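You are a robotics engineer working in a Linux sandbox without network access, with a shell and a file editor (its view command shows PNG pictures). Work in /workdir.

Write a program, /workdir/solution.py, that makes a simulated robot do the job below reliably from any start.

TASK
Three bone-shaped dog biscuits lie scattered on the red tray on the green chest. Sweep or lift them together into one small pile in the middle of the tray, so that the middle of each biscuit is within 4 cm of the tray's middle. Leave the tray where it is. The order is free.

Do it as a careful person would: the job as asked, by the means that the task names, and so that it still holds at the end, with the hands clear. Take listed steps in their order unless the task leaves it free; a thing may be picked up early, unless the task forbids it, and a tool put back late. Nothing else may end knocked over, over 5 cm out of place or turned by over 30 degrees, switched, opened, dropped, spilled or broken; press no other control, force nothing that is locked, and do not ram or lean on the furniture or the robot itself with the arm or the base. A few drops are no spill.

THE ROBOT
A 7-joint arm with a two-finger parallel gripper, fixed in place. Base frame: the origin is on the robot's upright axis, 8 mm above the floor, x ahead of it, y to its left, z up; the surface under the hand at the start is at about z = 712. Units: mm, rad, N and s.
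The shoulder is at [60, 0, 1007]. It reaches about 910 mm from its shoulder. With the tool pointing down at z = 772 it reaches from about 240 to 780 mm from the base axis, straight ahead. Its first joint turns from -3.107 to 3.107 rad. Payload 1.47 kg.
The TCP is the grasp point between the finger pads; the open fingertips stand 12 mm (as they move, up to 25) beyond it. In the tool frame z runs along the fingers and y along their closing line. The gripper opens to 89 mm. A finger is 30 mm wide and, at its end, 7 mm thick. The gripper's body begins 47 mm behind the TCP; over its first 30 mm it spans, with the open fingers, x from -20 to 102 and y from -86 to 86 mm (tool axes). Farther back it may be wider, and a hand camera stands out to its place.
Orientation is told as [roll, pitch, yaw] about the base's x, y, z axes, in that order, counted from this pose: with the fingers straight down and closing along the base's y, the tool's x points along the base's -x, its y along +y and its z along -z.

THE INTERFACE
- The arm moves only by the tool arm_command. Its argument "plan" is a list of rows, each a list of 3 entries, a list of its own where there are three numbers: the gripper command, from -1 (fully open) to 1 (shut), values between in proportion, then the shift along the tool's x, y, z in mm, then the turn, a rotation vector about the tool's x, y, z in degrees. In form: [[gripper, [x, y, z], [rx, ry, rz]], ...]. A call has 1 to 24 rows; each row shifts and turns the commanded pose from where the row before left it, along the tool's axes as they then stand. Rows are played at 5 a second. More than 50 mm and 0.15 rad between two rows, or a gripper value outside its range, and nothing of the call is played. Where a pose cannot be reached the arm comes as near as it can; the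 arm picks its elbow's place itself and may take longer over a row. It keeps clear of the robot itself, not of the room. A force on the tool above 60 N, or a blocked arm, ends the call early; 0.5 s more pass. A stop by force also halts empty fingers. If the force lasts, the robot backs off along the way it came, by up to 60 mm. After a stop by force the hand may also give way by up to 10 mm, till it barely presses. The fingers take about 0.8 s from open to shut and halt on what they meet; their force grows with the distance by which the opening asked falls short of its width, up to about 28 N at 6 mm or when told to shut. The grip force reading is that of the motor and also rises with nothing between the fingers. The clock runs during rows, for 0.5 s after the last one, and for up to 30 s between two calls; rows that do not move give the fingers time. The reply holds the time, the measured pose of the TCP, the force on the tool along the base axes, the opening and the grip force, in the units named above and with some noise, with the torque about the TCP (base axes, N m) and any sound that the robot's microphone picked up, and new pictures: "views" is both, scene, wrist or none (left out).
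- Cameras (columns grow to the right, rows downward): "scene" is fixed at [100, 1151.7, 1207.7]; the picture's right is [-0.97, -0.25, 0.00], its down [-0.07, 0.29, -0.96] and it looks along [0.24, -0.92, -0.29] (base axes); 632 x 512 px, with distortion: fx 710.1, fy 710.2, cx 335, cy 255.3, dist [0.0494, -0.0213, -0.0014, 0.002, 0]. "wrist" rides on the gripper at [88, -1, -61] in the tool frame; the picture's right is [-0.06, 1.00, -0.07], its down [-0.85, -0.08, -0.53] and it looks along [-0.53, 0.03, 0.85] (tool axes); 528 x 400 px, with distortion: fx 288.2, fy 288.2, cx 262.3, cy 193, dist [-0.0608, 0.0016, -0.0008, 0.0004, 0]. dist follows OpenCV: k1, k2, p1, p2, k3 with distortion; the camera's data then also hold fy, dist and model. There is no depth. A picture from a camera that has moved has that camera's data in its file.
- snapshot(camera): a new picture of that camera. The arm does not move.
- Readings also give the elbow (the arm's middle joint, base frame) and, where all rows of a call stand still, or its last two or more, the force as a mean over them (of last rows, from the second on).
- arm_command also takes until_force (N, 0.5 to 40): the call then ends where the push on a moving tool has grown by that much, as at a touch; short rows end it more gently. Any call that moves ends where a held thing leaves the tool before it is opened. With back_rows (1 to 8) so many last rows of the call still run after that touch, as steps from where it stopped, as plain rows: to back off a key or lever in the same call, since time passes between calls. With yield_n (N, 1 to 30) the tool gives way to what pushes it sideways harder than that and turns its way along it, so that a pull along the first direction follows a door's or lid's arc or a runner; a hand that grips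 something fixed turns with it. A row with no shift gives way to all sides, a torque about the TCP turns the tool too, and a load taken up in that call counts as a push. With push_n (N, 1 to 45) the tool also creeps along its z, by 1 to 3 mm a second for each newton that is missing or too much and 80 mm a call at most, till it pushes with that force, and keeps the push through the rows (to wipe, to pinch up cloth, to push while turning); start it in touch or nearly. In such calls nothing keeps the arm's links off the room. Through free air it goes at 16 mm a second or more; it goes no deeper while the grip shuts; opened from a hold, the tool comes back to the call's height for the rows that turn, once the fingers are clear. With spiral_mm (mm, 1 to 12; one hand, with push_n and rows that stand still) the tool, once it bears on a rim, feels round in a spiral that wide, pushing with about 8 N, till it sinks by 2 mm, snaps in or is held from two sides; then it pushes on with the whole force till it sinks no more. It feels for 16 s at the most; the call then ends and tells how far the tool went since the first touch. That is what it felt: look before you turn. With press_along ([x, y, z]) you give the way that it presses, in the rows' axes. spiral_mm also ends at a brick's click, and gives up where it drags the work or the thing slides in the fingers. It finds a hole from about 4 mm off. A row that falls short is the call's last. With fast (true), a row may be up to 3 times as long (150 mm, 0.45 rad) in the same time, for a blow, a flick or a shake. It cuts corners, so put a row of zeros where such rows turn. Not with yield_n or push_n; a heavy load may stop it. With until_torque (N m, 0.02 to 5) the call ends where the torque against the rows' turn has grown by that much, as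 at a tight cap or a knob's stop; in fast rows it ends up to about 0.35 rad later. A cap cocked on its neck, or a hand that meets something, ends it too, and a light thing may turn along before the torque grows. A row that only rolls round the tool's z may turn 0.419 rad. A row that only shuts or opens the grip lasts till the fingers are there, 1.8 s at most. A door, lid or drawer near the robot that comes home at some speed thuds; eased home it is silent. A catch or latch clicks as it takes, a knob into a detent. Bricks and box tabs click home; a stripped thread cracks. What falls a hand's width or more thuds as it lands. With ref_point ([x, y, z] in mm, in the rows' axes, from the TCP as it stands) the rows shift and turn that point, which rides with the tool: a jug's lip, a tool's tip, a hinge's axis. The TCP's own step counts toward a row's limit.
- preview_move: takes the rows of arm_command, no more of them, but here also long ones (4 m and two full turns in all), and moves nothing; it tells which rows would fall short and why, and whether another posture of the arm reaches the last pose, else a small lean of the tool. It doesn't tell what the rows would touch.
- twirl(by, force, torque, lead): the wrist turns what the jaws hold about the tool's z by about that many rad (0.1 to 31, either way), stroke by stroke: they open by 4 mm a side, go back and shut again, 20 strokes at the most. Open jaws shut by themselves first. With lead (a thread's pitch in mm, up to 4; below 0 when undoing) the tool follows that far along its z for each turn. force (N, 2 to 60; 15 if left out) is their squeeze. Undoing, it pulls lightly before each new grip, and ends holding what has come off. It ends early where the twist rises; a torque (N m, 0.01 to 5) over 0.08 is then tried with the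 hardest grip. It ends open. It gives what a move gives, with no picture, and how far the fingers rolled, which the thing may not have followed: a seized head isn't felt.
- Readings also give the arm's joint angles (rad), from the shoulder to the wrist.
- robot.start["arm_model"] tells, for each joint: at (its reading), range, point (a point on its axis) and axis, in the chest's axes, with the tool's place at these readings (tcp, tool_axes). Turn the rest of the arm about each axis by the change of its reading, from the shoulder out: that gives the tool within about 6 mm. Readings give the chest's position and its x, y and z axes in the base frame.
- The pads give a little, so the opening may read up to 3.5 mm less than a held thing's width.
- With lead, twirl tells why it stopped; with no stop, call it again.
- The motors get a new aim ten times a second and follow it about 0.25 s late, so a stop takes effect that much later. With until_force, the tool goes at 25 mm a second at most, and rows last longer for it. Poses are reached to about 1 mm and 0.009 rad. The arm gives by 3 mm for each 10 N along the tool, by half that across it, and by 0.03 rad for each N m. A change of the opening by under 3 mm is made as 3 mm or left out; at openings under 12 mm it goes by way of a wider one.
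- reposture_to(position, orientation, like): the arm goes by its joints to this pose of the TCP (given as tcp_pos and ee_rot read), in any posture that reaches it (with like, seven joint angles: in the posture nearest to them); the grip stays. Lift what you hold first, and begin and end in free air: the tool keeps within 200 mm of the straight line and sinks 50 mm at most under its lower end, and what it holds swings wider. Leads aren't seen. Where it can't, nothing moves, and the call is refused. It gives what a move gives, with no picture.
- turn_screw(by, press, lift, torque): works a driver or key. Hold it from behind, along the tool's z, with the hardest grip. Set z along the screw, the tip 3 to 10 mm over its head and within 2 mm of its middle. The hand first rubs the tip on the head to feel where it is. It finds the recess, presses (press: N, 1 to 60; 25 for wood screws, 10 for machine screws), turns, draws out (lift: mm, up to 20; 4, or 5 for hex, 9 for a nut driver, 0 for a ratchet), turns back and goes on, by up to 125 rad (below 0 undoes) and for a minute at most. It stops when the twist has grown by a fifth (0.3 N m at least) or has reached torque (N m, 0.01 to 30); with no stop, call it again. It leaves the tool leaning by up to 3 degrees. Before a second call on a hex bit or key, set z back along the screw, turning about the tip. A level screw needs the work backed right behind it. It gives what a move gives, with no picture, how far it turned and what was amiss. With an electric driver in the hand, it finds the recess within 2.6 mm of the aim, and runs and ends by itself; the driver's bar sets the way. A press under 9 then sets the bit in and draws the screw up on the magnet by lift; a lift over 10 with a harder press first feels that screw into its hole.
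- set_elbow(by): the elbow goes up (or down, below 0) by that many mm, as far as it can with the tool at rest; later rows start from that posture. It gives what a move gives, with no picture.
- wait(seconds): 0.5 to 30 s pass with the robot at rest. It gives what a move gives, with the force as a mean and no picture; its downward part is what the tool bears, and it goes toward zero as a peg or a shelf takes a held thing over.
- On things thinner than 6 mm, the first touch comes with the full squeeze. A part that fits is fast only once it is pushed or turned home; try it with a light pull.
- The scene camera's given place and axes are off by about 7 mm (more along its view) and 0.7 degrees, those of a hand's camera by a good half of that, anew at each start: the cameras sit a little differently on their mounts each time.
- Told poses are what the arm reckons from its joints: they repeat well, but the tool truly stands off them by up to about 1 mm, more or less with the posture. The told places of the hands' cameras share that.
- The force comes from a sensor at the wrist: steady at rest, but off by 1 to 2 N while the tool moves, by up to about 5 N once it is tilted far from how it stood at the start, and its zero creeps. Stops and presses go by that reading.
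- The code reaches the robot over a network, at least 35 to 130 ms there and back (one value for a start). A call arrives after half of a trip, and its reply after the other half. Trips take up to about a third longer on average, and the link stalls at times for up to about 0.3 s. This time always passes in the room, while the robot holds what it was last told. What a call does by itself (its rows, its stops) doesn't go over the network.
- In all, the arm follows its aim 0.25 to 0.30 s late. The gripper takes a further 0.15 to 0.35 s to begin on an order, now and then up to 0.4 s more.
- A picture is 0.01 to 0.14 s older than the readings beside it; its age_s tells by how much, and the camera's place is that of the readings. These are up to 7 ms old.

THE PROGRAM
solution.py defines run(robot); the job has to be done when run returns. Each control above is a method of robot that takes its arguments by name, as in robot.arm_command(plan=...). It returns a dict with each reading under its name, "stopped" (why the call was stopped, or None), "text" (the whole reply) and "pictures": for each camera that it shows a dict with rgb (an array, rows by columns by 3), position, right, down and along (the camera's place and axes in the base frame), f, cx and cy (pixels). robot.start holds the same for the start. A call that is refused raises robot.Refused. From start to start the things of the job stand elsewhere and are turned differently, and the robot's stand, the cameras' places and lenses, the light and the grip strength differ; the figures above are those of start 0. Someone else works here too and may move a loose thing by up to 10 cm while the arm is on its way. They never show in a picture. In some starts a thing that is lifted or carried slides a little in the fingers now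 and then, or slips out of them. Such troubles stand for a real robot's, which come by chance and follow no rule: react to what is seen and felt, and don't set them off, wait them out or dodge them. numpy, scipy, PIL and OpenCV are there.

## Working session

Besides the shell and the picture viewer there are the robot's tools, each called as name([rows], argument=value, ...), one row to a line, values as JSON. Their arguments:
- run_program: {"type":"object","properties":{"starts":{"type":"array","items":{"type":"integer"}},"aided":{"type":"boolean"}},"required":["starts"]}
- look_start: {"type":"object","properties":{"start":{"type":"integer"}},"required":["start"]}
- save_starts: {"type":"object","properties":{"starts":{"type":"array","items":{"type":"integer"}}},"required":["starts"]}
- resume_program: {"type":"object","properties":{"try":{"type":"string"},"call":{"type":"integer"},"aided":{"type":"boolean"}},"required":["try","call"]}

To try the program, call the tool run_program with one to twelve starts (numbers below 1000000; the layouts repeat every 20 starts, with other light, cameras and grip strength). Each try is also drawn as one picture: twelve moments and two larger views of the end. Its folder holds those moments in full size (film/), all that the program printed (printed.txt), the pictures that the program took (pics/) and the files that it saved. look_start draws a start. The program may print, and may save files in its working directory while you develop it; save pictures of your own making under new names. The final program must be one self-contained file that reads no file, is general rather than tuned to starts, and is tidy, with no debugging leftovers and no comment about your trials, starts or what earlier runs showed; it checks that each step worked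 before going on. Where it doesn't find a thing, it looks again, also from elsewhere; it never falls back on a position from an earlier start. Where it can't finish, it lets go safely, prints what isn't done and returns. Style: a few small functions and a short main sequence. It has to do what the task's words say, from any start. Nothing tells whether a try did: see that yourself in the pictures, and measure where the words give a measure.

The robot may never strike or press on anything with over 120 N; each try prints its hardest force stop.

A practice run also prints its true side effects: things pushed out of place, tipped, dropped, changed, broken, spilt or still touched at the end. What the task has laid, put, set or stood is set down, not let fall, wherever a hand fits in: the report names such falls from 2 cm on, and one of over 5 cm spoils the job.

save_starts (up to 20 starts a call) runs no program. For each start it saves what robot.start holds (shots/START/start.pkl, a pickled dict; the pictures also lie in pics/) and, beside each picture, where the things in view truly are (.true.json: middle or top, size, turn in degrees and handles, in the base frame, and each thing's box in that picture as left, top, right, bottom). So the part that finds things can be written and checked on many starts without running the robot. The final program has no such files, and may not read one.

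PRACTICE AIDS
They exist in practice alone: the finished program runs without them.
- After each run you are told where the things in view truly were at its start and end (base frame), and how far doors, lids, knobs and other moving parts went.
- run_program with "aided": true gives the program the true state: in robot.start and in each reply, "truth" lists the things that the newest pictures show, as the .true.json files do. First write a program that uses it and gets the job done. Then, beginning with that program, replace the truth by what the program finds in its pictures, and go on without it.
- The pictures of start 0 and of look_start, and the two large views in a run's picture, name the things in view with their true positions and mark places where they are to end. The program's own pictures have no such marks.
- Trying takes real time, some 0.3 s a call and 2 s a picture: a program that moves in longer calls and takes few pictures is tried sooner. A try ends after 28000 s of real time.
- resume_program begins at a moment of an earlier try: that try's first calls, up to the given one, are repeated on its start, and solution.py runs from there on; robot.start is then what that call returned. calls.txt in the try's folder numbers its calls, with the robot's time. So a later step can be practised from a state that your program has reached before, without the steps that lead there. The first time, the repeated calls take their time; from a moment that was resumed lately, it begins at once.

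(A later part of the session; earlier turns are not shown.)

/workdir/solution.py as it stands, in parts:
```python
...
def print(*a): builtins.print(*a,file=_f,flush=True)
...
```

run_program(starts=[12,13,14,15,16,17,18,19,24,27,41,62], aided=true)

```text
start 12: the program ran to its end; ended at 102 s after 51 calls; force stops 0; side effects: none; picture: runs/004_start12/film.png
truly, at the start (base frame, mm): dog biscuit middle [443.0, 253.0, 725.0], turned 84.0 degrees; red lid top [490.0, 127.0, 719.0], turned 84.0 degrees; dog biscuit middle [527.0, 3.0, 725.0], turned 84.0 degrees; dog biscuit middle [571.0, 229.0, 725.0], turned 84.0 degrees; red box lid middle [490.0, 127.0, 739.0], turned 84.0 degrees
truly, at the end (base frame, mm): dog biscuit middle [463.0, 129.0, 725.0], turned 84.0 degrees; red lid top [490.0, 127.0, 719.0], turned 84.0 degrees; dog biscuit middle [489.0, 128.0, 725.0], turned 84.0 degrees; dog biscuit middle [514.0, 125.0, 725.0], turned 84.0 degrees; red box lid middle [490.0, 127.0, 739.0], turned 84.0 degrees; shoe polisher brush middle [592.0, 334.0, 814.0], turned to 0.0 degrees (shut 0.0, open 360.0)
truly, parts that move: shoe polisher brush turns from 0 (shut) to 360 (open) degrees: -0 at the start, -0 to -0 on the way, 0 at the end; shoe polisher power switch turns from -7 (shut) to 7 (open) degrees: -7 at the start, -7 to -7 on the way, -7 at the end; shoe chest top drawer slides from 0 (shut) to 320 (open) mm: 0 at the start, 0 to 0 on the way, 0 at the end

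start 13: the program ran to its end; ended at 97 s after 50 calls; force stops 0; side effects: none; picture: runs/004_start13/film.png
truly, at the start (base frame, mm): dog biscuit middle [444.0, 182.0, 726.0], turned 99.0 degrees; red lid top [523.0, 74.0, 720.0], turned 99.0 degrees; dog biscuit middle [592.0, -36.0, 726.0], turned 99.0 degrees; dog biscuit middle [574.0, 194.0, 726.0], turned 99.0 degrees; red box lid middle [523.0, 74.0, 740.0], turned 99.0 degrees; shoe polisher brush middle [605.0, 384.0, 815.0], turned to 0.0 degrees (shut 0.0, open 360.0); polish brush middle [371.0, 468.0, 731.0], turned 81.0 degrees; shoe polisher power switch middle [590.0, 510.0, 870.0], turned to -7.0 degrees (shut -7.0, open 7.0)
truly, at the end (base frame, mm): dog biscuit middle [498.0, 71.0, 726.0], turned 99.0 degrees; red lid top [523.0, 74.0, 720.0], turned 99.0 degrees; dog biscuit middle [523.0, 73.0, 726.0], turned 99.0 degrees; dog biscuit middle [549.0, 77.0, 726.0], turned 99.0 degrees; red box lid middle [523.0, 74.0, 740.0], turned 99.0 degrees
truly, parts that move: shoe polisher brush turns from 0 (shut) to 360 (open) degrees: 0 at the start, 0 to 0 on the way, 0 at the end; shoe polisher power switch turns from -7 (shut) to 7 (open) degrees: -7 at the start, -7 to -7 on the way, -7 at the end; shoe chest top drawer slides from 0 (shut) to 320 (open) mm: 0 at the start, 0 to 0 on the way, 0 at the end

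start 14: the program ran to its end; ended at 95 s after 50 calls; force stops 0; side effects: none; picture: runs/004_start14/film.png
truly, at the start (base frame, mm): dog biscuit middle [452.0, 321.0, 725.0], turned 92.0 degrees; red lid top [517.0, 204.0, 719.0], turned 92.0 degrees; dog biscuit middle [571.0, 86.0, 725.0], turned 92.0 degrees; dog biscuit middle [582.0, 316.0, 725.0], turned 92.0 degrees; red box lid middle [517.0, 204.0, 739.0], turned 92.0 degrees
truly, at the end (base frame, mm): dog biscuit middle [490.0, 202.0, 725.0], turned 92.0 degrees; red lid top [517.0, 204.0, 719.0], turned 92.0 degrees; dog biscuit middle [517.0, 203.0, 725.0], turned 92.0 degrees; dog biscuit middle [544.0, 206.0, 725.0], turned 92.0 degrees; red box lid middle [517.0, 204.0, 739.0], turned 92.0 degrees
truly, parts that move: shoe polisher brush turns from 0 (shut) to 360 (open) degrees: -0 at the start, -0 to -0 on the way, 0 at the end; shoe polisher power switch turns from -7 (shut) to 7 (open) degrees: -7 at the start, -7 to -7 on the way, -7 at the end; shoe chest top drawer slides from 0 (shut) to 320 (open) mm: 0 at the start, 0 to 0 on the way, 0 at the end

start 15: the program ran to its end; ended at 101 s after 50 calls; force stops 0; side effects: none; picture: runs/004_start15/film.png
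truly, at the start (base frame, mm): dog biscuit middle [501.0, 237.0, 727.0], turned 89.0 degrees; red lid top [559.0, 116.0, 721.0], turned 89.0 degrees; dog biscuit middle [607.0, -5.0, 727.0], turned 89.0 degrees; dog biscuit middle [631.0, 225.0, 727.0], turned 89.0 degrees; shoe polisher power switch middle [580.0, 496.0, 872.0], turned to -7.0 degrees (shut -7.0, open 7.0); shoe polisher brush middle [598.0, 370.0, 816.0], turned to -0.0 degrees (shut 0.0, open 360.0); polish brush middle [475.0, 587.0, 732.0], turned 76.0 degrees; shoe polisher middle [600.0, 495.0, 791.0], turned -91.0 degrees; polish tin lid middle [432.0, 701.0, 732.0], turned 90.0 degrees; brown polish tin middle [432.0, 701.0, 726.0], turned 90.0 degrees
truly, at the end (base frame, mm): dog biscuit middle [532.0, 116.0, 727.0], turned 89.0 degrees; red lid top [559.0, 116.0, 721.0], turned 89.0 degrees; dog biscuit middle [559.0, 116.0, 727.0], turned 89.0 degrees; dog biscuit middle [585.0, 116.0, 727.0], turned 89.0 degrees; red box lid middle [559.0, 116.0, 741.0], turned 89.0 degrees
truly, parts that move: shoe polisher power switch turns from -7 (shut) to 7 (open) degrees: -7 at the start, -7 to -7 on the way, -7 at the end; shoe polisher brush turns from 0 (shut) to 360 (open) degrees: -0 at the start, -0 to -0 on the way, 0 at the end

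start 16: the program ran to its end; ended at 100 s after 50 calls; force stops 0; side effects: none; picture: runs/004_start16/film.png
truly, at the start (base frame, mm): dog biscuit middle [499.0, 266.0, 730.0], turned 96.0 degrees; red lid top [571.0, 153.0, 724.0], turned 96.0 degrees; dog biscuit middle [634.0, 39.0, 730.0], turned 96.0 degrees; dog biscuit middle [629.0, 270.0, 730.0], turned 96.0 degrees; shoe polisher brush middle [591.0, 412.0, 819.0], turned to -0.0 degrees (shut 0.0, open 360.0); red box lid middle [571.0, 153.0, 744.0], turned 96.0 degrees; shoe polisher power switch middle [558.0, 534.0, 875.0], turned to -7.0 degrees (shut -7.0, open 7.0); polish brush middle [444.0, 498.0, 735.0], turned 88.0 degrees; shoe polisher middle [577.0, 536.0, 794.0], turned -84.0 degrees
truly, at the end (base frame, mm): dog biscuit middle [545.0, 150.0, 730.0], turned 96.0 degrees; red lid top [571.0, 153.0, 724.0], turned 96.0 degrees; dog biscuit middle [570.0, 154.0, 730.0], turned 96.0 degrees; dog biscuit middle [595.0, 156.0, 730.0], turned 96.0 degrees; red box lid middle [571.0, 153.0, 744.0], turned 96.0 degrees
truly, parts that move: shoe polisher brush turns from 0 (shut) to 360 (open) degrees: -0 at the start, -0 to -0 on the way, -0 at the end; shoe polisher power switch turns from -7 (shut) to 7 (open) degrees: -7 at the start, -7 to -7 on the way, -7 at the end; shoe chest top drawer slides from 0 (shut) to 320 (open) mm: 0 at the start, 0 to 0 on the way, 0 at the end

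start 17: the program ran to its end; ended at 96 s after 50 calls; force stops 0; side effects: none; picture: runs/004_start17/film.png
truly, at the start (base frame, mm): dog biscuit middle [479.0, 155.0, 729.0], turned 89.0 degrees; red lid top [538.0, 34.0, 723.0], turned 89.0 degrees; dog biscuit middle [586.0, -87.0, 729.0], turned 89.0 degrees; dog biscuit middle [609.0, 143.0, 729.0], turned 89.0 degrees; red box lid middle [538.0, 34.0, 743.0], turned 89.0 degrees
truly, at the end (base frame, mm): dog biscuit middle [510.0, 35.0, 729.0], turned 89.0 degrees; red lid top [538.0, 34.0, 723.0], turned 89.0 degrees; dog biscuit middle [536.0, 35.0, 729.0], turned 89.0 degrees; dog biscuit middle [562.0, 34.0, 729.0], turned 89.0 degrees; red box lid middle [538.0, 34.0, 743.0], turned 89.0 degrees
truly, parts that move: shoe polisher brush turns from 0 (shut) to 360 (open) degrees: 0 at the start, 0 to 0 on the way, 0 at the end

start 18: the program ran to its end; ended at 94 s after 50 calls; force stops 0; side effects: none; picture: runs/004_start18/film.png
truly, at the start (base frame, mm): dog biscuit middle [470.0, 292.0, 730.0], turned 90.0 degrees; red lid top [529.0, 172.0, 724.0], turned 90.0 degrees; dog biscuit middle [579.0, 52.0, 730.0], turned 90.0 degrees; dog biscuit middle [600.0, 281.0, 730.0], turned 90.0 degrees; red box lid middle [529.0, 172.0, 744.0], turned 90.0 degrees; shoe polisher brush middle [569.0, 427.0, 819.0], turned to -0.0 degrees (shut 0.0, open 360.0); shoe polisher middle [570.0, 552.0, 794.0], turned -90.0 degrees
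truly, at the end (base frame, mm): dog biscuit middle [503.0, 172.0, 730.0], turned 90.0 degrees; red lid top [529.0, 172.0, 724.0], turned 90.0 degrees; dog biscuit middle [528.0, 171.0, 730.0], turned 90.0 degrees; dog biscuit middle [554.0, 172.0, 730.0], turned 90.0 degrees; red box lid middle [529.0, 172.0, 744.0], turned 90.0 degrees
truly, parts that move: shoe polisher brush turns from 0 (shut) to 360 (open) degrees: -0 at the start, -0 to -0 on the way, 0 at the end; shoe polisher power switch turns from -7 (shut) to 7 (open) degrees: -7 at the start, -7 to -7 on the way, -7 at the end; shoe chest top drawer slides from 0 (shut) to 320 (open) mm: 0 at the start, 0 to 0 on the way, 0 at the end

start 19: the program ran to its end; ended at 93 s after 50 calls; force stops 0; side effects: none; picture: runs/004_start19/film.png
truly, at the start (base frame, mm): dog biscuit middle [487.0, 292.0, 739.0], turned 96.0 degrees; red lid top [560.0, 179.0, 733.0], turned 96.0 degrees; dog biscuit middle [623.0, 65.0, 739.0], turned 96.0 degrees; dog biscuit middle [618.0, 296.0, 739.0], turned 96.0 degrees; polish brush middle [377.0, 585.0, 744.0], turned 47.0 degrees; shoe polisher brush middle [582.0, 438.0, 828.0], turned to -0.0 degrees (shut 0.0, open 360.0); shoe polisher power switch middle [549.0, 560.0, 883.0], turned to -7.0 degrees (shut -7.0, open 7.0); red box lid middle [560.0, 179.0, 753.0], turned 96.0 degrees
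truly, at the end (base frame, mm): dog biscuit middle [532.0, 176.0, 739.0], turned 96.0 degrees; red lid top [560.0, 179.0, 733.0], turned 96.0 degrees; dog biscuit middle [559.0, 180.0, 739.0], turned 96.0 degrees; dog biscuit middle [586.0, 182.0, 739.0], turned 96.0 degrees; red box lid middle [560.0, 179.0, 753.0], turned 96.0 degrees
truly, parts that move: shoe polisher brush turns from 0 (shut) to 360 (open) degrees: -0 at the start, -0 to -0 on the way, 0 at the end; shoe polisher power switch turns from -7 (shut) to 7 (open) degrees: -7 at the start, -7 to -7 on the way, -7 at the end

start 24: the program ran to its end; ended at 97 s after 50 calls; force stops 0; side effects: none; picture: runs/004_start24/film.png
truly, at the start (base frame, mm): dog biscuit middle [488.0, 260.0, 734.0], turned 91.0 degrees; red lid top [550.0, 141.0, 728.0], turned 91.0 degrees; dog biscuit middle [601.0, 21.0, 734.0], turned 91.0 degrees; dog biscuit middle [618.0, 252.0, 734.0], turned 91.0 degrees; shoe polisher brush middle [627.0, 357.0, 823.0], turned to -0.0 degrees (shut 0.0, open 360.0); shoe polisher middle [626.0, 482.0, 798.0], turned -89.0 degrees; red box lid middle [550.0, 141.0, 748.0], turned 91.0 degrees; polish brush middle [421.0, 613.0, 739.0], turned 124.0 degrees; polish tin lid middle [508.0, 681.0, 739.0], turned 132.0 degrees; brown polish tin middle [508.0, 681.0, 733.0], turned 132.0 degrees; old bus pass middle [597.0, 638.0, 724.0], turned 53.0 degrees
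truly, at the end (base frame, mm): dog biscuit middle [526.0, 141.0, 734.0], turned 91.0 degrees; red lid top [551.0, 141.0, 728.0], turned 91.0 degrees; dog biscuit middle [551.0, 142.0, 734.0], turned 91.0 degrees; dog biscuit middle [576.0, 143.0, 734.0], turned 91.0 degrees; red box lid middle [551.0, 141.0, 748.0], turned 91.0 degrees; shoe polisher brush middle [627.0, 357.0, 823.0], turned to -0.8 degrees (shut 0.0, open 360.0)
truly, parts that move: shoe polisher brush turns from 0 (shut) to 360 (open) degrees: -0 at the start, -1.6 to -0 on the way, -0.8 at the end; shoe polisher power switch turns from -7 (shut) to 7 (open) degrees: -7 at the start, -7 to -7 on the way, -7 at the end; shoe chest top drawer slides from 0 (shut) to 320 (open) mm: 0 at the start, 0 to 0 on the way, 0 at the end

start 27: the program ran to its end; ended at 95 s after 50 calls; force stops 0; side effects: none; picture: runs/004_start27/film.png
truly, at the start (base frame, mm): dog biscuit middle [459.0, 253.0, 736.0], turned 87.0 degrees; red lid top [514.0, 131.0, 730.0], turned 87.0 degrees; dog biscuit middle [558.0, 9.0, 736.0], turned 87.0 degrees; dog biscuit middle [589.0, 238.0, 736.0], turned 87.0 degrees; red box lid middle [514.0, 131.0, 750.0], turned 87.0 degrees; shoe polisher brush middle [604.0, 350.0, 825.0], turned to -0.0 degrees (shut 0.0, open 360.0); shoe polisher power switch middle [590.0, 476.0, 881.0], turned to -7.0 degrees (shut -7.0, open 7.0); shoe polisher middle [609.0, 475.0, 800.0], turned -93.0 degrees; polish brush middle [449.0, 494.0, 741.0], turned 115.0 degrees
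truly, at the end (base frame, mm): dog biscuit middle [488.0, 133.0, 736.0], turned 87.0 degrees; red lid top [514.0, 131.0, 730.0], turned 87.0 degrees; dog biscuit middle [514.0, 131.0, 736.0], turned 87.0 degrees; dog biscuit middle [539.0, 131.0, 736.0], turned 87.0 degrees; red box lid middle [514.0, 131.0, 750.0], turned 87.0 degrees
truly, parts that move: shoe polisher brush turns from 0 (shut) to 360 (open) degrees: -0 at the start, -0 to -0 on the way, 0 at the end; shoe polisher power switch turns from -7 (shut) to 7 (open) degrees: -7 at the start, -7 to -7 on the way, -7 at the end

start 41: the program ran to its end; ended at 96 s after 50 calls; force stops 0; side effects: none; picture: runs/004_start41/film.png
truly, at the start (base frame, mm): dog biscuit middle [453.0, 299.0, 722.0], turned 130.0 degrees; red lid top [577.0, 246.0, 716.0], turned 130.0 degrees; dog biscuit middle [693.0, 187.0, 722.0], turned 130.0 degrees; dog biscuit middle [559.0, 375.0, 722.0], turned 130.0 degrees; shoe polisher brush middle [451.0, 473.0, 811.0], turned to -0.0 degrees (shut 0.0, open 360.0); red box lid middle [577.0, 246.0, 736.0], turned 130.0 degrees; shoe polisher power switch middle [355.0, 556.0, 866.0], turned to -7.0 degrees (shut -7.0, open 7.0); polish brush middle [201.0, 521.0, 727.0], turned 174.0 degrees; shoe polisher middle [370.0, 569.0, 786.0], turned -50.0 degrees
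truly, at the end (base frame, mm): dog biscuit middle [556.0, 227.0, 722.0], turned 130.0 degrees; red lid top [577.0, 246.0, 716.0], turned 130.0 degrees; dog biscuit middle [577.0, 244.0, 722.0], turned 130.0 degrees; dog biscuit middle [597.0, 261.0, 722.0], turned 130.0 degrees; red box lid middle [577.0, 246.0, 736.0], turned 130.0 degrees
truly, parts that move: shoe polisher brush turns from 0 (shut) to 360 (open) degrees: -0 at the start, -0 to -0 on the way, 0 at the end; shoe polisher power switch turns from -7 (shut) to 7 (open) degrees: -7 at the start, -7 to -7 on the way, -7 at the end; shoe chest top drawer slides from 0 (shut) to 320 (open) mm: 0 at the start, 0 to 0 on the way, 0 at the end

start 62: the program ran to its end; ended at 95 s after 50 calls; force stops 0; side effects: none; picture: runs/004_start62/film.png
truly, at the start (base frame, mm): dog biscuit middle [499.0, 152.0, 734.0], turned 70.0 degrees; red lid top [515.0, 18.0, 728.0], turned 70.0 degrees; dog biscuit middle [521.0, -111.0, 734.0], turned 70.0 degrees; dog biscuit middle [618.0, 98.0, 734.0], turned 70.0 degrees; polish brush middle [492.0, 415.0, 739.0], turned 108.0 degrees; shoe polisher power switch middle [638.0, 414.0, 879.0], turned to -7.0 degrees (shut -7.0, open 7.0); shoe polisher brush middle [645.0, 288.0, 823.0], turned to 0.0 degrees (shut 0.0, open 360.0); polish tin lid middle [511.0, 550.0, 739.0], turned 124.0 degrees; brown polish tin middle [511.0, 550.0, 733.0], turned 124.0 degrees; shoe polisher middle [658.0, 412.0, 798.0], turned -96.0 degrees; old bus pass middle [657.0, 558.0, 724.0], turned 66.0 degrees
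truly, at the end (base frame, mm): dog biscuit middle [489.0, 26.0, 734.0], turned 70.0 degrees; red lid top [515.0, 18.0, 728.0], turned 70.0 degrees; dog biscuit middle [514.0, 17.0, 734.0], turned 70.0 degrees; dog biscuit middle [539.0, 10.0, 734.0], turned 70.0 degrees; red box lid middle [515.0, 18.0, 748.0], turned 70.0 degrees
truly, parts that move: shoe polisher power switch turns from -7 (shut) to 7 (open) degrees: -7 at the start, -7 to -7 on the way, -7 at the end; shoe polisher brush turns from 0 (shut) to 360 (open) degrees: 0 at the start, 0 to 0 on the way, 0 at the end; shoe chest top drawer slides from 0 (shut) to 320 (open) mm: 0 at the start, 0 to 0 on the way, 0 at the end
```

```bash
cd /workdir; sed -i "s/out.append((tag,r\['t'\],r\['stopped'\]\[:70\]))/out.append((tag,'stop' if 'as much as' in r['stopped'] else r['stopped']))/" dev/dist.py; python3 dev/dist.py 004
```

```text
_start12 ('carry', [0, 0, 19], 0, 0) ('down', 'stop') ('rel', [1, -1, 6], 0, 0) ('carry', [0, 47, 20], 0, 0) ('down', 'stop') ('rel', [-1, 46, 6], 0, 0) ('carry', [-1, -47, 21], 0, 0) ('rel', [1, -48, 6], 0, 0)
_start13 ('carry', [0, 0, 22], -1, 0) ('rel', [-1, 0, 6], 0, 0) ('carry', [0, 48, 21], 0, 0) ('rel', [1, 46, 6], 0, 0) ('carry', [-1, -47, 22], 0, 0) ('rel', [-1, -46, 6], 0, 0)
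_start14 ('carry', [0, 0, 21], 0, 0) ('down', 'stop') ('rel', [-1, 0, 6], 0, 0) ('carry', [0, 47, 23], 0, 0) ('rel', [0, 47, 6], 0, 0) ('carry', [1, -48, 22], 0, 0) ('rel', [1, -47, 6], 0, 0)
_start15 ('carry', [1, 1, 22], 0, 0) ('rel', [0, 0, 6], 0, 0) ('carry', [0, 47, 22], 0, 0) ('rel', [-1, 47, 6], 0, 0) ('carry', [0, -47, 20], 0, 0) ('down', 'stop') ('rel', [0, -48, 6], 0, 0)
_start16 ('carry', [0, 0, 23], 0, 1) ('rel', [1, 0, 6], 0, 0) ('carry', [1, 47, 19], 0, 0) ('down', 'stop') ('rel', [0, 47, 6], 0, 0) ('carry', [1, -47, 24], 0, 0) ('down', 'stop') ('rel', [0, -47, 6], 0, 0)
_start17 ('carry', [1, 1, 21], 0, 0) ('down', 'stop') ('rel', [1, -1, 6], 0, 0) ('carry', [1, 47, 21], 0, 1) ('down', 'stop') ('rel', [1, 47, 6], 0, 0) ('carry', [1, -47, 22], 0, 0) ('rel', [1, -46, 6], 0, 0)
_start18 ('carry', [0, -1, 21], 0, 0) ('rel', [-1, 0, 6], 0, 0) ('carry', [1, 47, 22], 0, 1) ('rel', [0, 47, 6], 0, 0) ('carry', [1, -47, 22], 0, 0) ('rel', [0, -47, 6], 0, 0)
_start19 ('carry', [0, -1, 21], 0, 0) ('rel', [1, 1, 6], 0, 0) ('carry', [0, 46, 20], 0, 0) ('rel', [0, 47, 6], 0, 0) ('carry', [1, -47, 22], 0, 0) ('rel', [0, -47, 6], 0, 0)
_start24 ('carry', [0, 0, 22], 1, 0) ('rel', [1, -2, 6], 0, 0) ('carry', [0, 47, 22], 0, 0) ('rel', [0, 46, 6], 0, 0) ('carry', [2, -49, 22], 0, 0) ('rel', [1, -48, 6], 0, 0)
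_start27 ('carry', [1, 1, 21], 0, 0) ('down', 'stop') ('rel', [0, 0, 6], 0, 0) ('carry', [1, 46, 23], 0, 0) ('rel', [1, 47, 6], 0, 0) ('carry', [0, -47, 21], 0, 0) ('rel', [0, -47, 6], 0, 0)
_start41 ('carry', [-1, -1, 23], 0, 0) ('rel', [-1, 0, 6], 0, 0) ('carry', [-1, 47, 22], 0, 1) ('rel', [-1, 47, 6], 0, 0) ('carry', [0, -47, 21], 0, 0) ('rel', [-2, -47, 6], 0, 0)
_start62 ('carry', [-1, 0, 22], 0, 0) ('rel', [-1, 0, 6], 0, 0) ('carry', [-1, 46, 22], 0, 0) ('rel', [-1, 46, 6], 0, 0) ('carry', [0, -47, 22], 0, 0) ('rel', [0, -48, 6], 1, 0)
```

```bash
cd /workdir; grep -E '^(hover|low|grip|carry)' runs/004_start24/out.txt | cut -c1-150; python3 - <<'E'
import pickle,cv2,numpy as np
L=pickle.load(open('runs/003_start4/log.pkl','rb'))
L2=pickle.load(open('runs/004_start24/log.pkl','rb'))
a=[r for t,r in L if t=='hover'][-1]['pictures']['scene']['rgb']
b=[r for t,r in L2 if t=='hover'][-1]['pictures']['scene']['rgb']
# side profile of the hand, rectified on the tool's x-z plane (start 0) and y-z plane
def rect(v,o,ex,ez):
    g=np.mgrid[260:-40:-.5,-130:130:.5]
    P=o+g[1][...,None]*ex+g[0][...,None]*ez
    R=np.array([v['right'],v['down'],v['along']]); K=np.array([[v['f'],0,v['cx']],[0,v['fy'],v['cy']],[0,0,1]])
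    px=cv2.projectPoints((P.reshape(-1,3)-v['position'])@R.T,np.zeros(3),np.zeros(3),K,v['dist'])[0].reshape(*P.shape[:2],2).astype('f4')
    im=cv2.remap(v['rgb'],px,None,cv2.INTER_CUBIC)
    for k in range(-120,130,20): im[:,(k+130)*2]=(0,255,0) if k else (255,0,0)
    for k in range(-20,260,20): im[(260-k)*2]=(0,255,0) if k else (255,0,0)
    return im
r=pickle.load(open('shots/13/start.pkl','rb'))
p1=rect(r['pictures']['scene'],np.array(r['tcp_pos']),np.array([-1,0,0]),np.array([0,0,1]))
r=[r for t,r in pickle.load(open('runs/003_start8/log.pkl','rb')) if t=='hover'][0]; y=r['ee_rot'][2]
p2=rect(r['pictures']['scene'],np.array(r['tcp_pos']),np.array([-np.sin(y),np.cos(y),0]),np.array([0,0,1]))
top=np.hstack([a,b]); bot=np.hstack([p1,p2]); bot=np.pad(bot,((0,0),(0,top.shape[1]-bot.shape[1]),(0,0)))
cv2.imwrite('dev/z.png',np.vstack([top,bot])[:,:,::-1])
E
```

```text
hover t 19.6 aim [601.  21. 828.] pos [599.9, 21.7, 827.8] [0.002, 0.002, -1.555] w 49.9 0.1 F [0.2, -0.1, 0.3] None [0.304, 0.421, -0.286, 1.93, 0.16
low t 22.2 aim [601.  21. 755.] pos [600.7, 21.2, 755.3] [0.002, -0.005, -1.553] w 49.9 0.0 F [-0.1, -0.2, 0.2] None [0.271, 0.564, -0.241, 1.948, 0.2
grip t 23.8 aim [600.7  21.2 755.3] pos [600.9, 21.2, 755.5] [0.002, 0.007, -1.553] w 25.3 26.7 F [-0.1, -0.1, 0.5] None [0.258, 0.562, -0.232, 1.946,
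carry t 27.1 aim [550. 141. 771.] pos [549.6, 140.1, 771.8] [-0.003, 0.007, -1.547] w 25.3 27.1 F [0.1, -0.2, 0.1] None [0.49, 0.443, -0.218, 2.082, 0
hover t 41.7 aim [490. 260. 828.] pos [491.1, 260.9, 828.5] [0.0, -0.002, 1.586] w 49.9 0.1 F [-0.1, 0.0, -0.1] None [0.764, 0.307, -0.229, 2.087, 0.1
low t 44.3 aim [490. 260. 755.] pos [488.9, 260.5, 755.0] [0.0, -0.002, 1.587] w 49.9 0.1 F [0.0, 0.0, 0.3] None [0.74, 0.461, -0.194, 2.115, 0.159, 0
grip t 45.9 aim [488.9 260.5 755. ] pos [488.8, 260.5, 755.2] [0.0, -0.002, 1.587] w 25.3 27.2 F [0.4, -0.1, 0.3] None [0.74, 0.461, -0.194, 2.117, 0.
carry t 49.2 aim [504.  140.2 771. ] pos [503.3, 140.3, 771.5] [0.002, 0.0, 1.588] w 25.3 27.4 F [-0.5, -0.3, 0.0] None [0.572, 0.333, -0.26, 2.26, 0.
hover t 60.2 aim [620. 252. 828.] pos [619.8, 251.3, 828.4] [0.0, 0.0, 1.59] w 49.6 0.1 F [0.0, 0.0, 0.2] None [0.625, 0.644, -0.257, 1.566, 0.187, 0.
low t 62.7 aim [620. 252. 755.] pos [620.0, 251.5, 755.5] [0.0, -0.002, 1.588] w 49.6 0.1 F [0.0, -0.6, 0.5] None [0.607, 0.766, -0.229, 1.588, 0.22, 
grip t 64.4 aim [620.  251.5 755.5] pos [620.3, 251.5, 755.5] [-0.002, 0.0, 1.586] w 25.3 23.4 F [0.2, -1.5, 0.1] None [0.609, 0.766, -0.23, 1.587, 0.
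carry t 67.4 aim [598.  141.8 771. ] pos [598.8, 142.8, 772.1] [0.005, 0.005, 1.588] w 25.3 27.3 F [0.0, -0.4, 0.2] None [0.51, 0.579, -0.272, 1.864, 
```

View /workdir/dev/z.png

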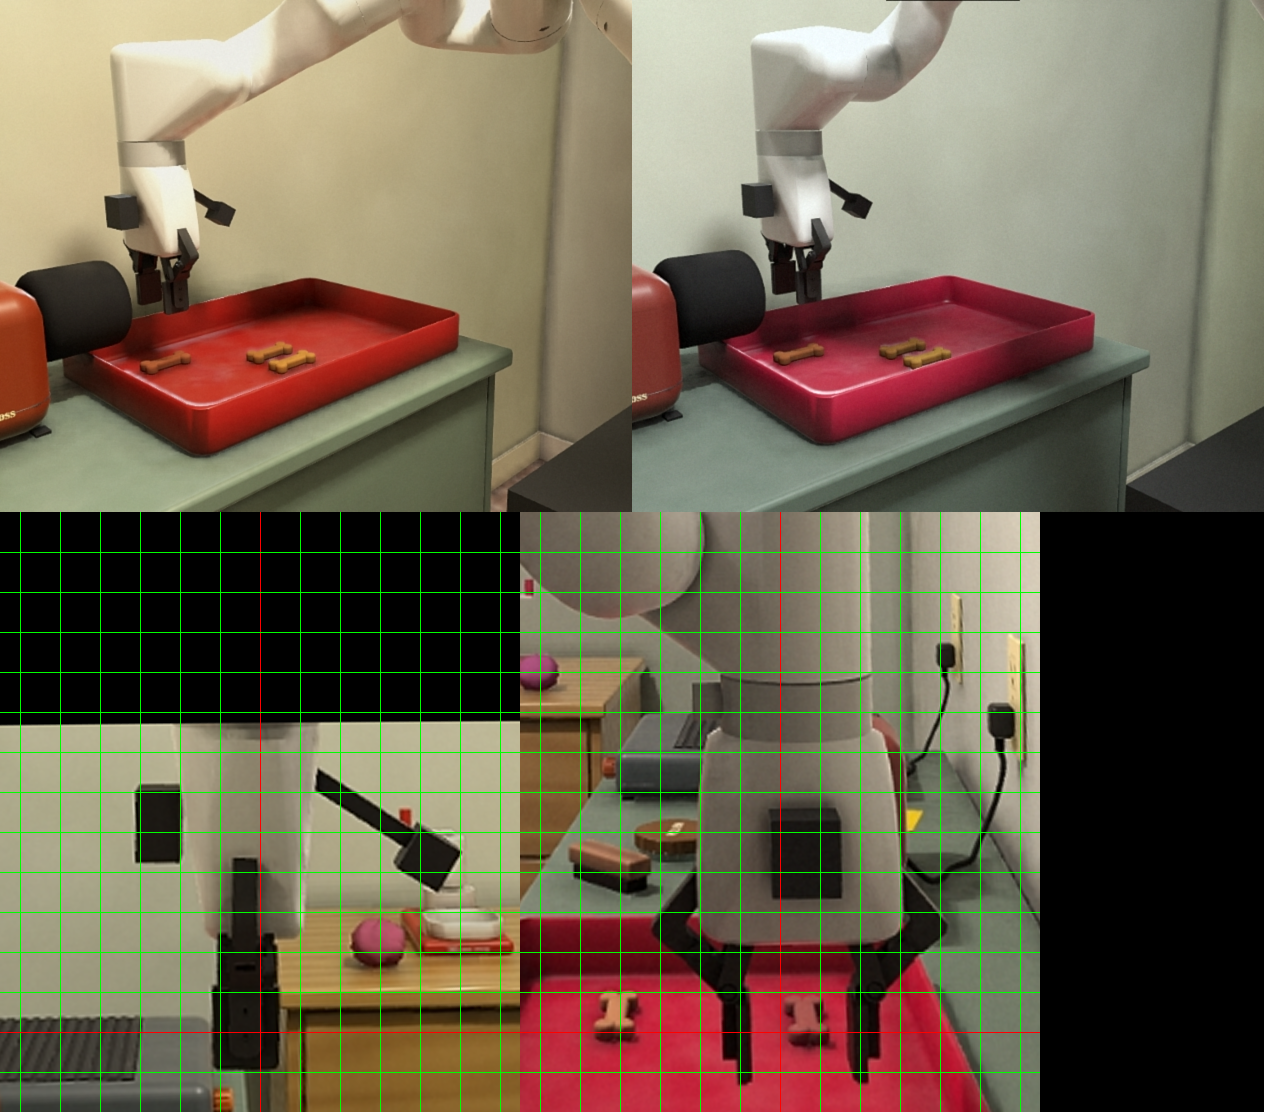

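```bash
cd /workdir; cat > dev/feat.py <<'E'
import pickle,cv2,numpy as np,glob
def proj(v,P):
    R=np.array([v['right'],v['down'],v['along']]); K=np.array([[v['f'],0,v['cx']],[0,v['fy'],v['cy']],[0,0,1]])
    return cv2.projectPoints((P.reshape(-1,3)-v['position'])@R.T,np.zeros(3),np.zeros(3),K,v['dist'])[0].reshape(*P.shape[:-1],2).astype('f4')
rows=[]
for d,tag in [('003_start1','hiB'),('003_start3','hiA'),('003_start5','hiB'),('003_start8','hiB'),('003_start11','end'),('003_start10','hiA'),('003_start2','end'),('004_start18','hiB')]:
    L=pickle.load(open(f'runs/{d}/log.pkl','rb'))
    r=[r for t,r in L if t==tag][0]; v=r['pictures']['wrist']
    tr=[t for t in L[0][1]['truth'] if t['name']=='red lid'][0]; c=np.array(tr['top']); a=np.radians(tr['yaw'])
    g=np.mgrid[-200:200,-140:140]
    P=c+[0,0,8]+g[0][...,None]*np.array([np.cos(a),np.sin(a),0])+g[1][...,None]*np.array([-np.sin(a),np.cos(a),0])
    im=cv2.remap(v['rgb'],proj(v,P),None,cv2.INTER_CUBIC)
    f=cv2.GaussianBlur(im.astype('f4'),(0,0),1)+3
    R,G,B=f.transpose(2,0,1)
    def sh(x,k): return np.repeat(np.clip((x-np.median(x))*k+80,0,255).astype('u1')[...,None],3,2)
    rows.append(np.vstack([im,sh((G-B)/R,800),sh(G/R,800)]))
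cv2.imwrite('dev/z2.png',cv2.resize(np.hstack(rows)[:,:,::-1],None,fx=.8,fy=.8,interpolation=cv2.INTER_AREA))
E
python3 dev/feat.py
```

```text
(no output)
```

View /workdir/dev/z2.png

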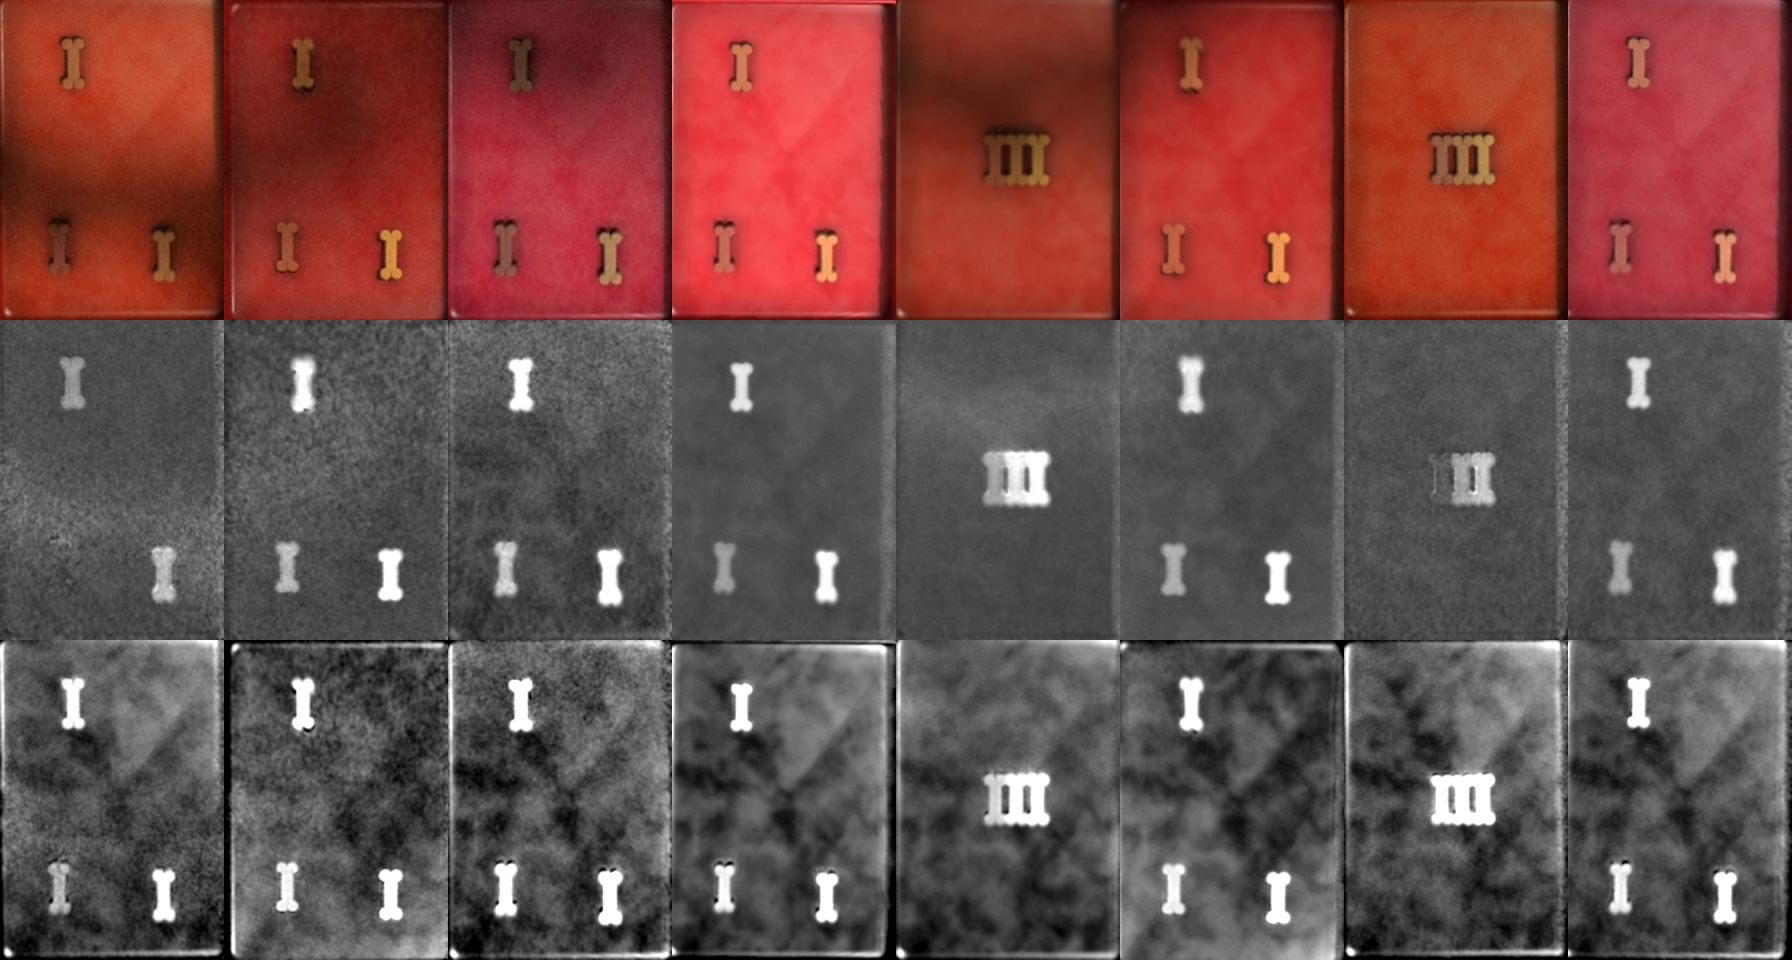

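```bash
cd /workdir; cat > dev/vis.py <<'E'
from collections import namedtuple
import cv2, numpy as np
from scipy.optimize import least_squares
TRAY=np.array([420.,300.]); RIM=45.
BISCUIT=np.array([62.,26.,12.])
UP=np.array([0,0,1.])
class Frame(namedtuple('Frame','origin yaw')):
    @property
    def axes(self):
        c,s=np.cos(self.yaw),np.sin(self.yaw)
        return np.array([[c,s,0],[-s,c,0],[0,0,1]])
    def at(self,*p): return self.origin+np.stack(np.broadcast_arrays(*p),-1)@self.axes
    def local(self,p): return (p-self.origin)@self.axes.T
def sample(view,image,points,outside=0):
    x,y,z=np.moveaxis((points-view['position'])@np.array([view['right'],view['down'],view['along']]).T,-1,0)
    x,y=x/np.maximum(z,1),y/np.maximum(z,1)
    k1,k2,p1,p2,k3=view['dist']; r2=x*x+y*y
    k=1+r2*(k1+r2*(k2+r2*k3))
    u=view['cx']+view['f']*(x*k+2*p1*x*y+p2*(r2+2*x*x))
    v=view['cy']+view['fy']*(y*k+2*p2*x*y+p1*(r2+2*y*y))
    u[r2>2.6]=-9
    return cv2.remap(image,u.astype('f4'),v.astype('f4'),cv2.INTER_LINEAR,borderValue=outside)
def grid(hx,hy,step): return np.meshgrid(np.arange(-hx,hx+step/2,step),np.arange(-hy,hy+step/2,step))
def bone(yaw,shaft=6.5,knob=7.3):
    x,y,_=np.moveaxis(np.abs(Frame(0,-yaw).at(*grid(36,36,1),0)),-1,0)
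    inside=np.maximum(knob-np.hypot(x-24,y-6.5),np.minimum(24-x,shaft-y))
    return np.clip(inside+.5,0,1).astype('f4')
def find_biscuits(view,tray,wb=0.3,eps=0.004,sig=1.5,z=7,wl=0,n=5,**kw):
    r,g,b=cv2.split(cv2.GaussianBlur(view['rgb'].astype('f4'),(0,0),0.6))
    P=tray.at(*grid(205,145,1),z)
    tan=cv2.GaussianBlur(sample(view,(g-wb*b)/(r+10)+wl*np.log(r+10),P),(0,0),sig)
    gy,gx=np.gradient(tan); m=np.hypot(np.hypot(gx,gy),eps)
    sink=-(np.gradient(gx/m,axis=1)+np.gradient(gy/m,axis=0))
    yaws=np.radians(np.arange(0,180,4))
    S=np.array([cv2.filter2D(sink,-1,bone(a,**kw),borderType=cv2.BORDER_CONSTANT) for a in yaws])/190
    best=S.max(0); out=[]
    for _ in range(n):
        i=np.unravel_index(best.argmax(),best.shape)
        f=Frame(P[i]-UP*z,tray.yaw+yaws[S[:,i[0],i[1]].argmax()]); out.append((best[i],f))
        best[(np.abs(f.local(P)[...,:2])<[42,21]).all(-1)]=-1
    return out
E
cat > dev/evalb.py <<'E'
import sys,pickle,glob,numpy as np,time
sys.path.insert(0,'dev'); from vis import *
import os
if not os.path.exists('dev/views.pkl'):
    V=[]
    for d in sorted(glob.glob('runs/00[34]_start*')):
        L=pickle.load(open(d+'/log.pkl','rb'))
        tr=[t for t in L[0][1]['truth'] if t['name']=='red lid'][0]
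        for tag,r in L:
            if tag in('hiA','hiB','hover','end','end150'):
                V.append((d,tag,r['pictures']['wrist'],tr,[t for t in r['truth'] if t['name']=='dog biscuit'],r['tcp_pos']))
    pickle.dump(V,open('dev/views.pkl','wb'))
V=pickle.load(open('dev/views.pkl','rb'))
def ev(**kw):
    res={}
    for d,tag,v,tr,B,tcp in V:
        F=find_biscuits(v,Frame(np.array(tr['top']),np.radians(tr['yaw'])),**kw)
        tg={'hiA':'hi','hiB':'hi'}.get(tag,tag); R=res.setdefault(tg,dict(t=[],f=[],e=[],a=[]))
        need=B if tag!='hover' else [min(B,key=lambda b:np.linalg.norm(np.array(b['centre'])-tcp))]
        for b in need:
            m=[(s,f) for s,f in F if np.linalg.norm((f.origin-b['centre'])[:2])<14]
            R['t'].append((round(float(m[0][0]),2) if m else 0,d[-7:],tag))
            if m: R['e'].append(np.linalg.norm((m[0][1].origin-b['centre'])[:2])); R['a'].append(abs((np.degrees(m[0][1].yaw)-b['yaw']+90)%180-90))
        R['f']+=[(round(float(s),2),d[-7:]) for s,f in F if min(np.linalg.norm((f.origin-b['centre'])[:2]) for b in B)>=14]
    print(kw)
    for k,R in res.items(): print('  ',k,'true',sorted(R['t'])[:3],'med',np.median([t[0] for t in R['t']]),'false',sorted(R['f'])[-2:],'err %.1f %.1f ang %.1f'%(np.mean(R['e']),np.max(R['e']),np.max(R['a'])))
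if __name__=='__main__':
    t=time.time(); ev(); print((time.time()-t)/len(V))
    ev(wb=0); ev(eps=0.008); ev(wl=0.05)
E
python3 dev/evalb.py
```

```text
{}
   hi true [(0, '_start6', 'hiA'), (0, '_start6', 'hiA'), (0, '_start6', 'hiA')] med 0.95 false [(0.95, '_start6'), (0.96, '_start6')] err 4.9 13.0 ang 0.0
   hover true [(0.84, 'start13', 'hover'), (0.9, '_start1', 'hover'), (0.9, '_start8', 'hover')] med 0.96 false [(0.69, '_start6'), (0.69, 'start14')] err 4.0 11.6 ang 0.0
   end150 true [(0.74, '_start1', 'end150'), (0.75, 'start11', 'end150'), (0.75, 'start13', 'end150')] med 0.82 false [(0.68, 'start18'), (0.69, 'start13')] err 3.9 10.9 ang 1.0
   end true [(0.74, 'start13', 'end'), (0.77, '_start8', 'end'), (0.77, '_start8', 'end')] med 0.81 false [(0.68, 'start19'), (0.71, '_start5')] err 4.7 13.4 ang 1.0
0.2574350152696882
{'wb': 0}
   hi true [(0, '_start6', 'hiA'), (0, '_start6', 'hiA'), (0, '_start6', 'hiA')] med 0.95 false [(0.96, '_start6'), (0.96, '_start6')] err 5.0 13.8 ang 0.0
   hover true [(0.7, 'start13', 'hover'), (0.9, '_start8', 'hover'), (0.91, 'start14', 'hover')] med 0.96 false [(0.71, 'start14'), (0.72, '_start6')] err 4.0 11.6 ang 0.0
   end150 true [(0.72, 'start13', 'end150'), (0.77, '_start8', 'end150'), (0.77, 'start11', 'end150')] med 0.82 false [(0.71, 'start13'), (0.72, 'start11')] err 3.9 10.9 ang 1.0
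   end true [(0, '_start6', 'end'), (0.75, 'start13', 'end'), (0.78, '_start8', 'end')] med 0.82 false [(0.73, '_start5'), (0.8, '_start6')] err 4.7 13.8 ang 1.0
{'eps': 0.008}
   hi true [(0, '_start6', 'hiA'), (0, '_start6', 'hiA'), (0, '_start6', 'hiA')] med 0.92 false [(0.93, '_start6'), (0.95, '_start6')] err 5.0 13.0 ang 0.0
   hover true [(0.75, 'start13', 'hover'), (0.82, '_start1', 'hover'), (0.84, 'start14', 'hover')] med 0.94 false [(0.62, '_start6'), (0.62, 'start14')] err 3.9 11.6 ang 0.0
   end150 true [(0.66, '_start1', 'end150'), (0.67, 'start13', 'end150'), (0.7, 'start11', 'end150')] med 0.79 false [(0.59, 'start18'), (0.61, 'start13')] err 3.9 10.9 ang 1.0
   end true [(0.65, 'start13', 'end'), (0.73, '_start1', 'end'), (0.73, '_start8', 'end')] med 0.785 false [(0.58, 'start27'), (0.61, '_start5')] err 4.7 13.4 ang 1.0
{'wl': 0.05}
   hi true [(0, '_start6', 'hiA'), (0, '_start6', 'hiA'), (0, '_start6', 'hiA')] med 0.95 false [(0.96, '_start6'), (0.96, '_start6')] err 5.0 13.8 ang 0.0
   hover true [(0.85, 'start13', 'hover'), (0.9, '_start8', 'hover'), (0.91, '_start1', 'hover')] med 0.96 false [(0.69, 'start14'), (0.71, '_start6')] err 4.0 11.6 ang 0.0
   end150 true [(0.77, '_start1', 'end150'), (0.77, 'start11', 'end150'), (0.77, 'start13', 'end150')] med 0.83 false [(0.68, 'start18'), (0.69, 'start11')] err 4.0 10.9 ang 1.0
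   end true [(0.76, 'start13', 'end'), (0.78, '_start8', 'end'), (0.78, '_start8', 'end')] med 0.81 false [(0.68, 'start19'), (0.71, '_start5')] err 4.8 13.4 ang 1.0
```

```bash
cd /workdir; cat >> dev/vis.py <<'E'
from functools import lru_cache
bone=lru_cache(None)(bone)
def find_biscuits(view,tray,wb=0.3,eps=0.004,sig=1.5,z=7,wl=0,n=5,hp=4,**kw):
    r,g,b=cv2.split(cv2.GaussianBlur(view['rgb'].astype('f4'),(0,0),0.6))
    P=tray.at(*grid(205,145,1),z)
    tan=sample(view,(g-wb*b)/(r+10)+wl*np.log(r+10),P)
    tan=cv2.GaussianBlur(tan,(0,0),sig)-cv2.GaussianBlur(tan,(0,0),hp)
    gy,gx=np.gradient(tan); m=np.hypot(np.hypot(gx,gy),eps)
    sink=-(np.gradient(gx/m,axis=1)+np.gradient(gy/m,axis=0))
    yaws=np.radians(np.arange(0,180,4)+2)
    S=np.array([cv2.filter2D(sink,-1,bone(a,**kw),borderType=cv2.BORDER_CONSTANT) for a in yaws])/190
    best=S.max(0); out=[]
    for _ in range(n):
        i=np.unravel_index(best.argmax(),best.shape)
        f=Frame(P[i]-UP*z,tray.yaw+yaws[S[:,i[0],i[1]].argmax()]); out.append((best[i],f))
        best[(np.abs(f.local(P)[...,:2])<[42,21]).all(-1)]=-1
    return out
E
sed -i 's/<14/<20/; s/>=14/>=20/' dev/evalb.py
cat > dev/e2.py <<'E'
import sys; sys.path.insert(0,'dev')
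from evalb import *
for kw in eval(sys.argv[1]): ev(**kw)
E
(python3 dev/e2.py "[dict(),dict(eps=0.002,wl=0.05)]" > /tmp/a &  python3 dev/e2.py "[dict(wl=0.05),dict(wl=0.05,eps=0.003,sig=1.2,hp=3,shaft=6,knob=7)]" > /tmp/b; wait); cat /tmp/a /tmp/b
```

```text
{}
   hi true [(0.72, 'start14', 'hiA'), (0.74, 'start14', 'hiB'), (0.76, 'start13', 'hiB')] med 0.88 false [(0.56, 'start15'), (0.58, 'start12')] err 5.2 15.9 ang 2.0
   hover true [(0.37, 'start14', 'hover'), (0.45, 'start14', 'hover'), (0.49, 'start11', 'hover')] med 0.865 false [(0.54, 'start14'), (0.58, 'start14')] err 3.9 10.2 ang 2.0
   end150 true [(0.43, 'start14', 'end150'), (0.47, 'start14', 'end150'), (0.52, 'start14', 'end150')] med 0.74 false [(0.54, 'start17'), (0.55, 'start13')] err 4.7 19.3 ang 3.0
   end true [(0.64, 'start13', 'end'), (0.66, 'start14', 'end'), (0.66, 'start15', 'end')] med 0.75 false [(0.56, '_start9'), (0.57, 'start12')] err 5.8 19.7 ang 3.0
{'eps': 0.002, 'wl': 0.05}
   hi true [(0.83, 'start14', 'hiA'), (0.83, 'start14', 'hiB'), (0.85, '_start9', 'hiA')] med 0.92 false [(0.63, 'start15'), (0.64, 'start12')] err 5.2 16.4 ang 2.0
   hover true [(0, 'start14', 'hover'), (0.53, 'start14', 'hover'), (0.55, '_start9', 'hover')] med 0.905 false [(0.6, 'start17'), (0.63, 'start14')] err 3.9 11.0 ang 2.0
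   end150 true [(0.55, 'start14', 'end150'), (0.59, 'start14', 'end150'), (0.63, 'start14', 'end150')] med 0.78 false [(0.61, 'start17'), (0.61, 'start18')] err 4.2 19.3 ang 3.0
   end true [(0.71, 'start41', 'end'), (0.74, 'start11', 'end'), (0.74, 'start14', 'end')] med 0.8 false [(0.63, '_start1'), (0.63, 'start12')] err 5.7 19.7 ang 3.0
{'wl': 0.05}
   hi true [(0.76, 'start14', 'hiA'), (0.78, 'start14', 'hiB'), (0.79, 'start13', 'hiB')] med 0.89 false [(0.57, 'start15'), (0.58, 'start12')] err 5.2 16.4 ang 2.0
   hover true [(0.42, 'start14', 'hover'), (0.51, 'start14', 'hover'), (0.55, '_start9', 'hover')] med 0.89 false [(0.55, 'start14'), (0.59, 'start14')] err 3.9 11.0 ang 2.0
   end150 true [(0.53, 'start14', 'end150'), (0.55, 'start14', 'end150'), (0.6, 'start14', 'end150')] med 0.76 false [(0.54, 'start17'), (0.55, 'start13')] err 4.6 19.3 ang 3.0
   end true [(0.69, 'start13', 'end'), (0.69, 'start14', 'end'), (0.69, 'start41', 'end')] med 0.77 false [(0.57, '_start9'), (0.58, 'start12')] err 5.8 19.7 ang 3.0
{'wl': 0.05, 'eps': 0.003, 'sig': 1.2, 'hp': 3, 'shaft': 6, 'knob': 7}
   hi true [(0.52, 'start14', 'hiA'), (0.53, 'start14', 'hiB'), (0.55, 'start14', 'hiA')] med 0.78 false [(0.58, '_start1'), (0.58, 'start12')] err 5.1 16.4 ang 2.0
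   hover true [(0, '_start5', 'hover'), (0, '_start9', 'hover'), (0, '_start9', 'hover')] med 0.645 false [(0.56, 'start14'), (0.56, 'start17')] err 4.5 19.4 ang 18.0
   end150 true [(0, '_start5', 'end150'), (0, '_start5', 'end150'), (0, '_start5', 'end150')] med 0.62 false [(0.57, 'start17'), (0.57, 'start18')] err 5.1 19.3 ang 3.0
   end true [(0, 'start41', 'end'), (0.44, 'start14', 'end'), (0.45, 'start14', 'end')] med 0.68 false [(0.58, '_start1'), (0.58, 'start12')] err 5.6 19.7 ang 3.0
```

```bash
cd /workdir; cat > dev/shape.py <<'E'
import sys; sys.path.insert(0,'dev')
from evalb import *
import cv2
tiles=[]
for want in ['003_start8','003_start0','004_start14','004_start19']:
  for wt in ('hiA','hover'):
    d,tag,v,tr,B,tcp=[x for x in V if x[0].endswith(want) and x[1]==wt][0]
    s,f=find_biscuits(v,Frame(np.array(tr['top']),np.radians(tr['yaw'])),hp=30,wl=.05)[0]
    f=Frame(f.origin,np.radians(tr['yaw']))
    im=sample(v,v['rgb'],f.at(*grid(42,26,.2),7))
    b=cv2.resize(bone(0.),(365,365))>.5
    cs=cv2.findContours(b.astype('u1'),0,1)[0]
    cv2.drawContours(im,[c+[210-182,130-182] for c in cs],-1,(0,255,0),1)
    cv2.putText(im,f"{want[4:]} {tag} {B[0]['size']}",(5,15),0,.5,(255,255,255),1); tiles.append(im)
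cv2.imwrite('dev/z.png',np.vstack([np.hstack(tiles[0::2]),np.hstack(tiles[1::2])])[:,:,::-1])
E
python3 dev/shape.py
```

```text
(no output)
```

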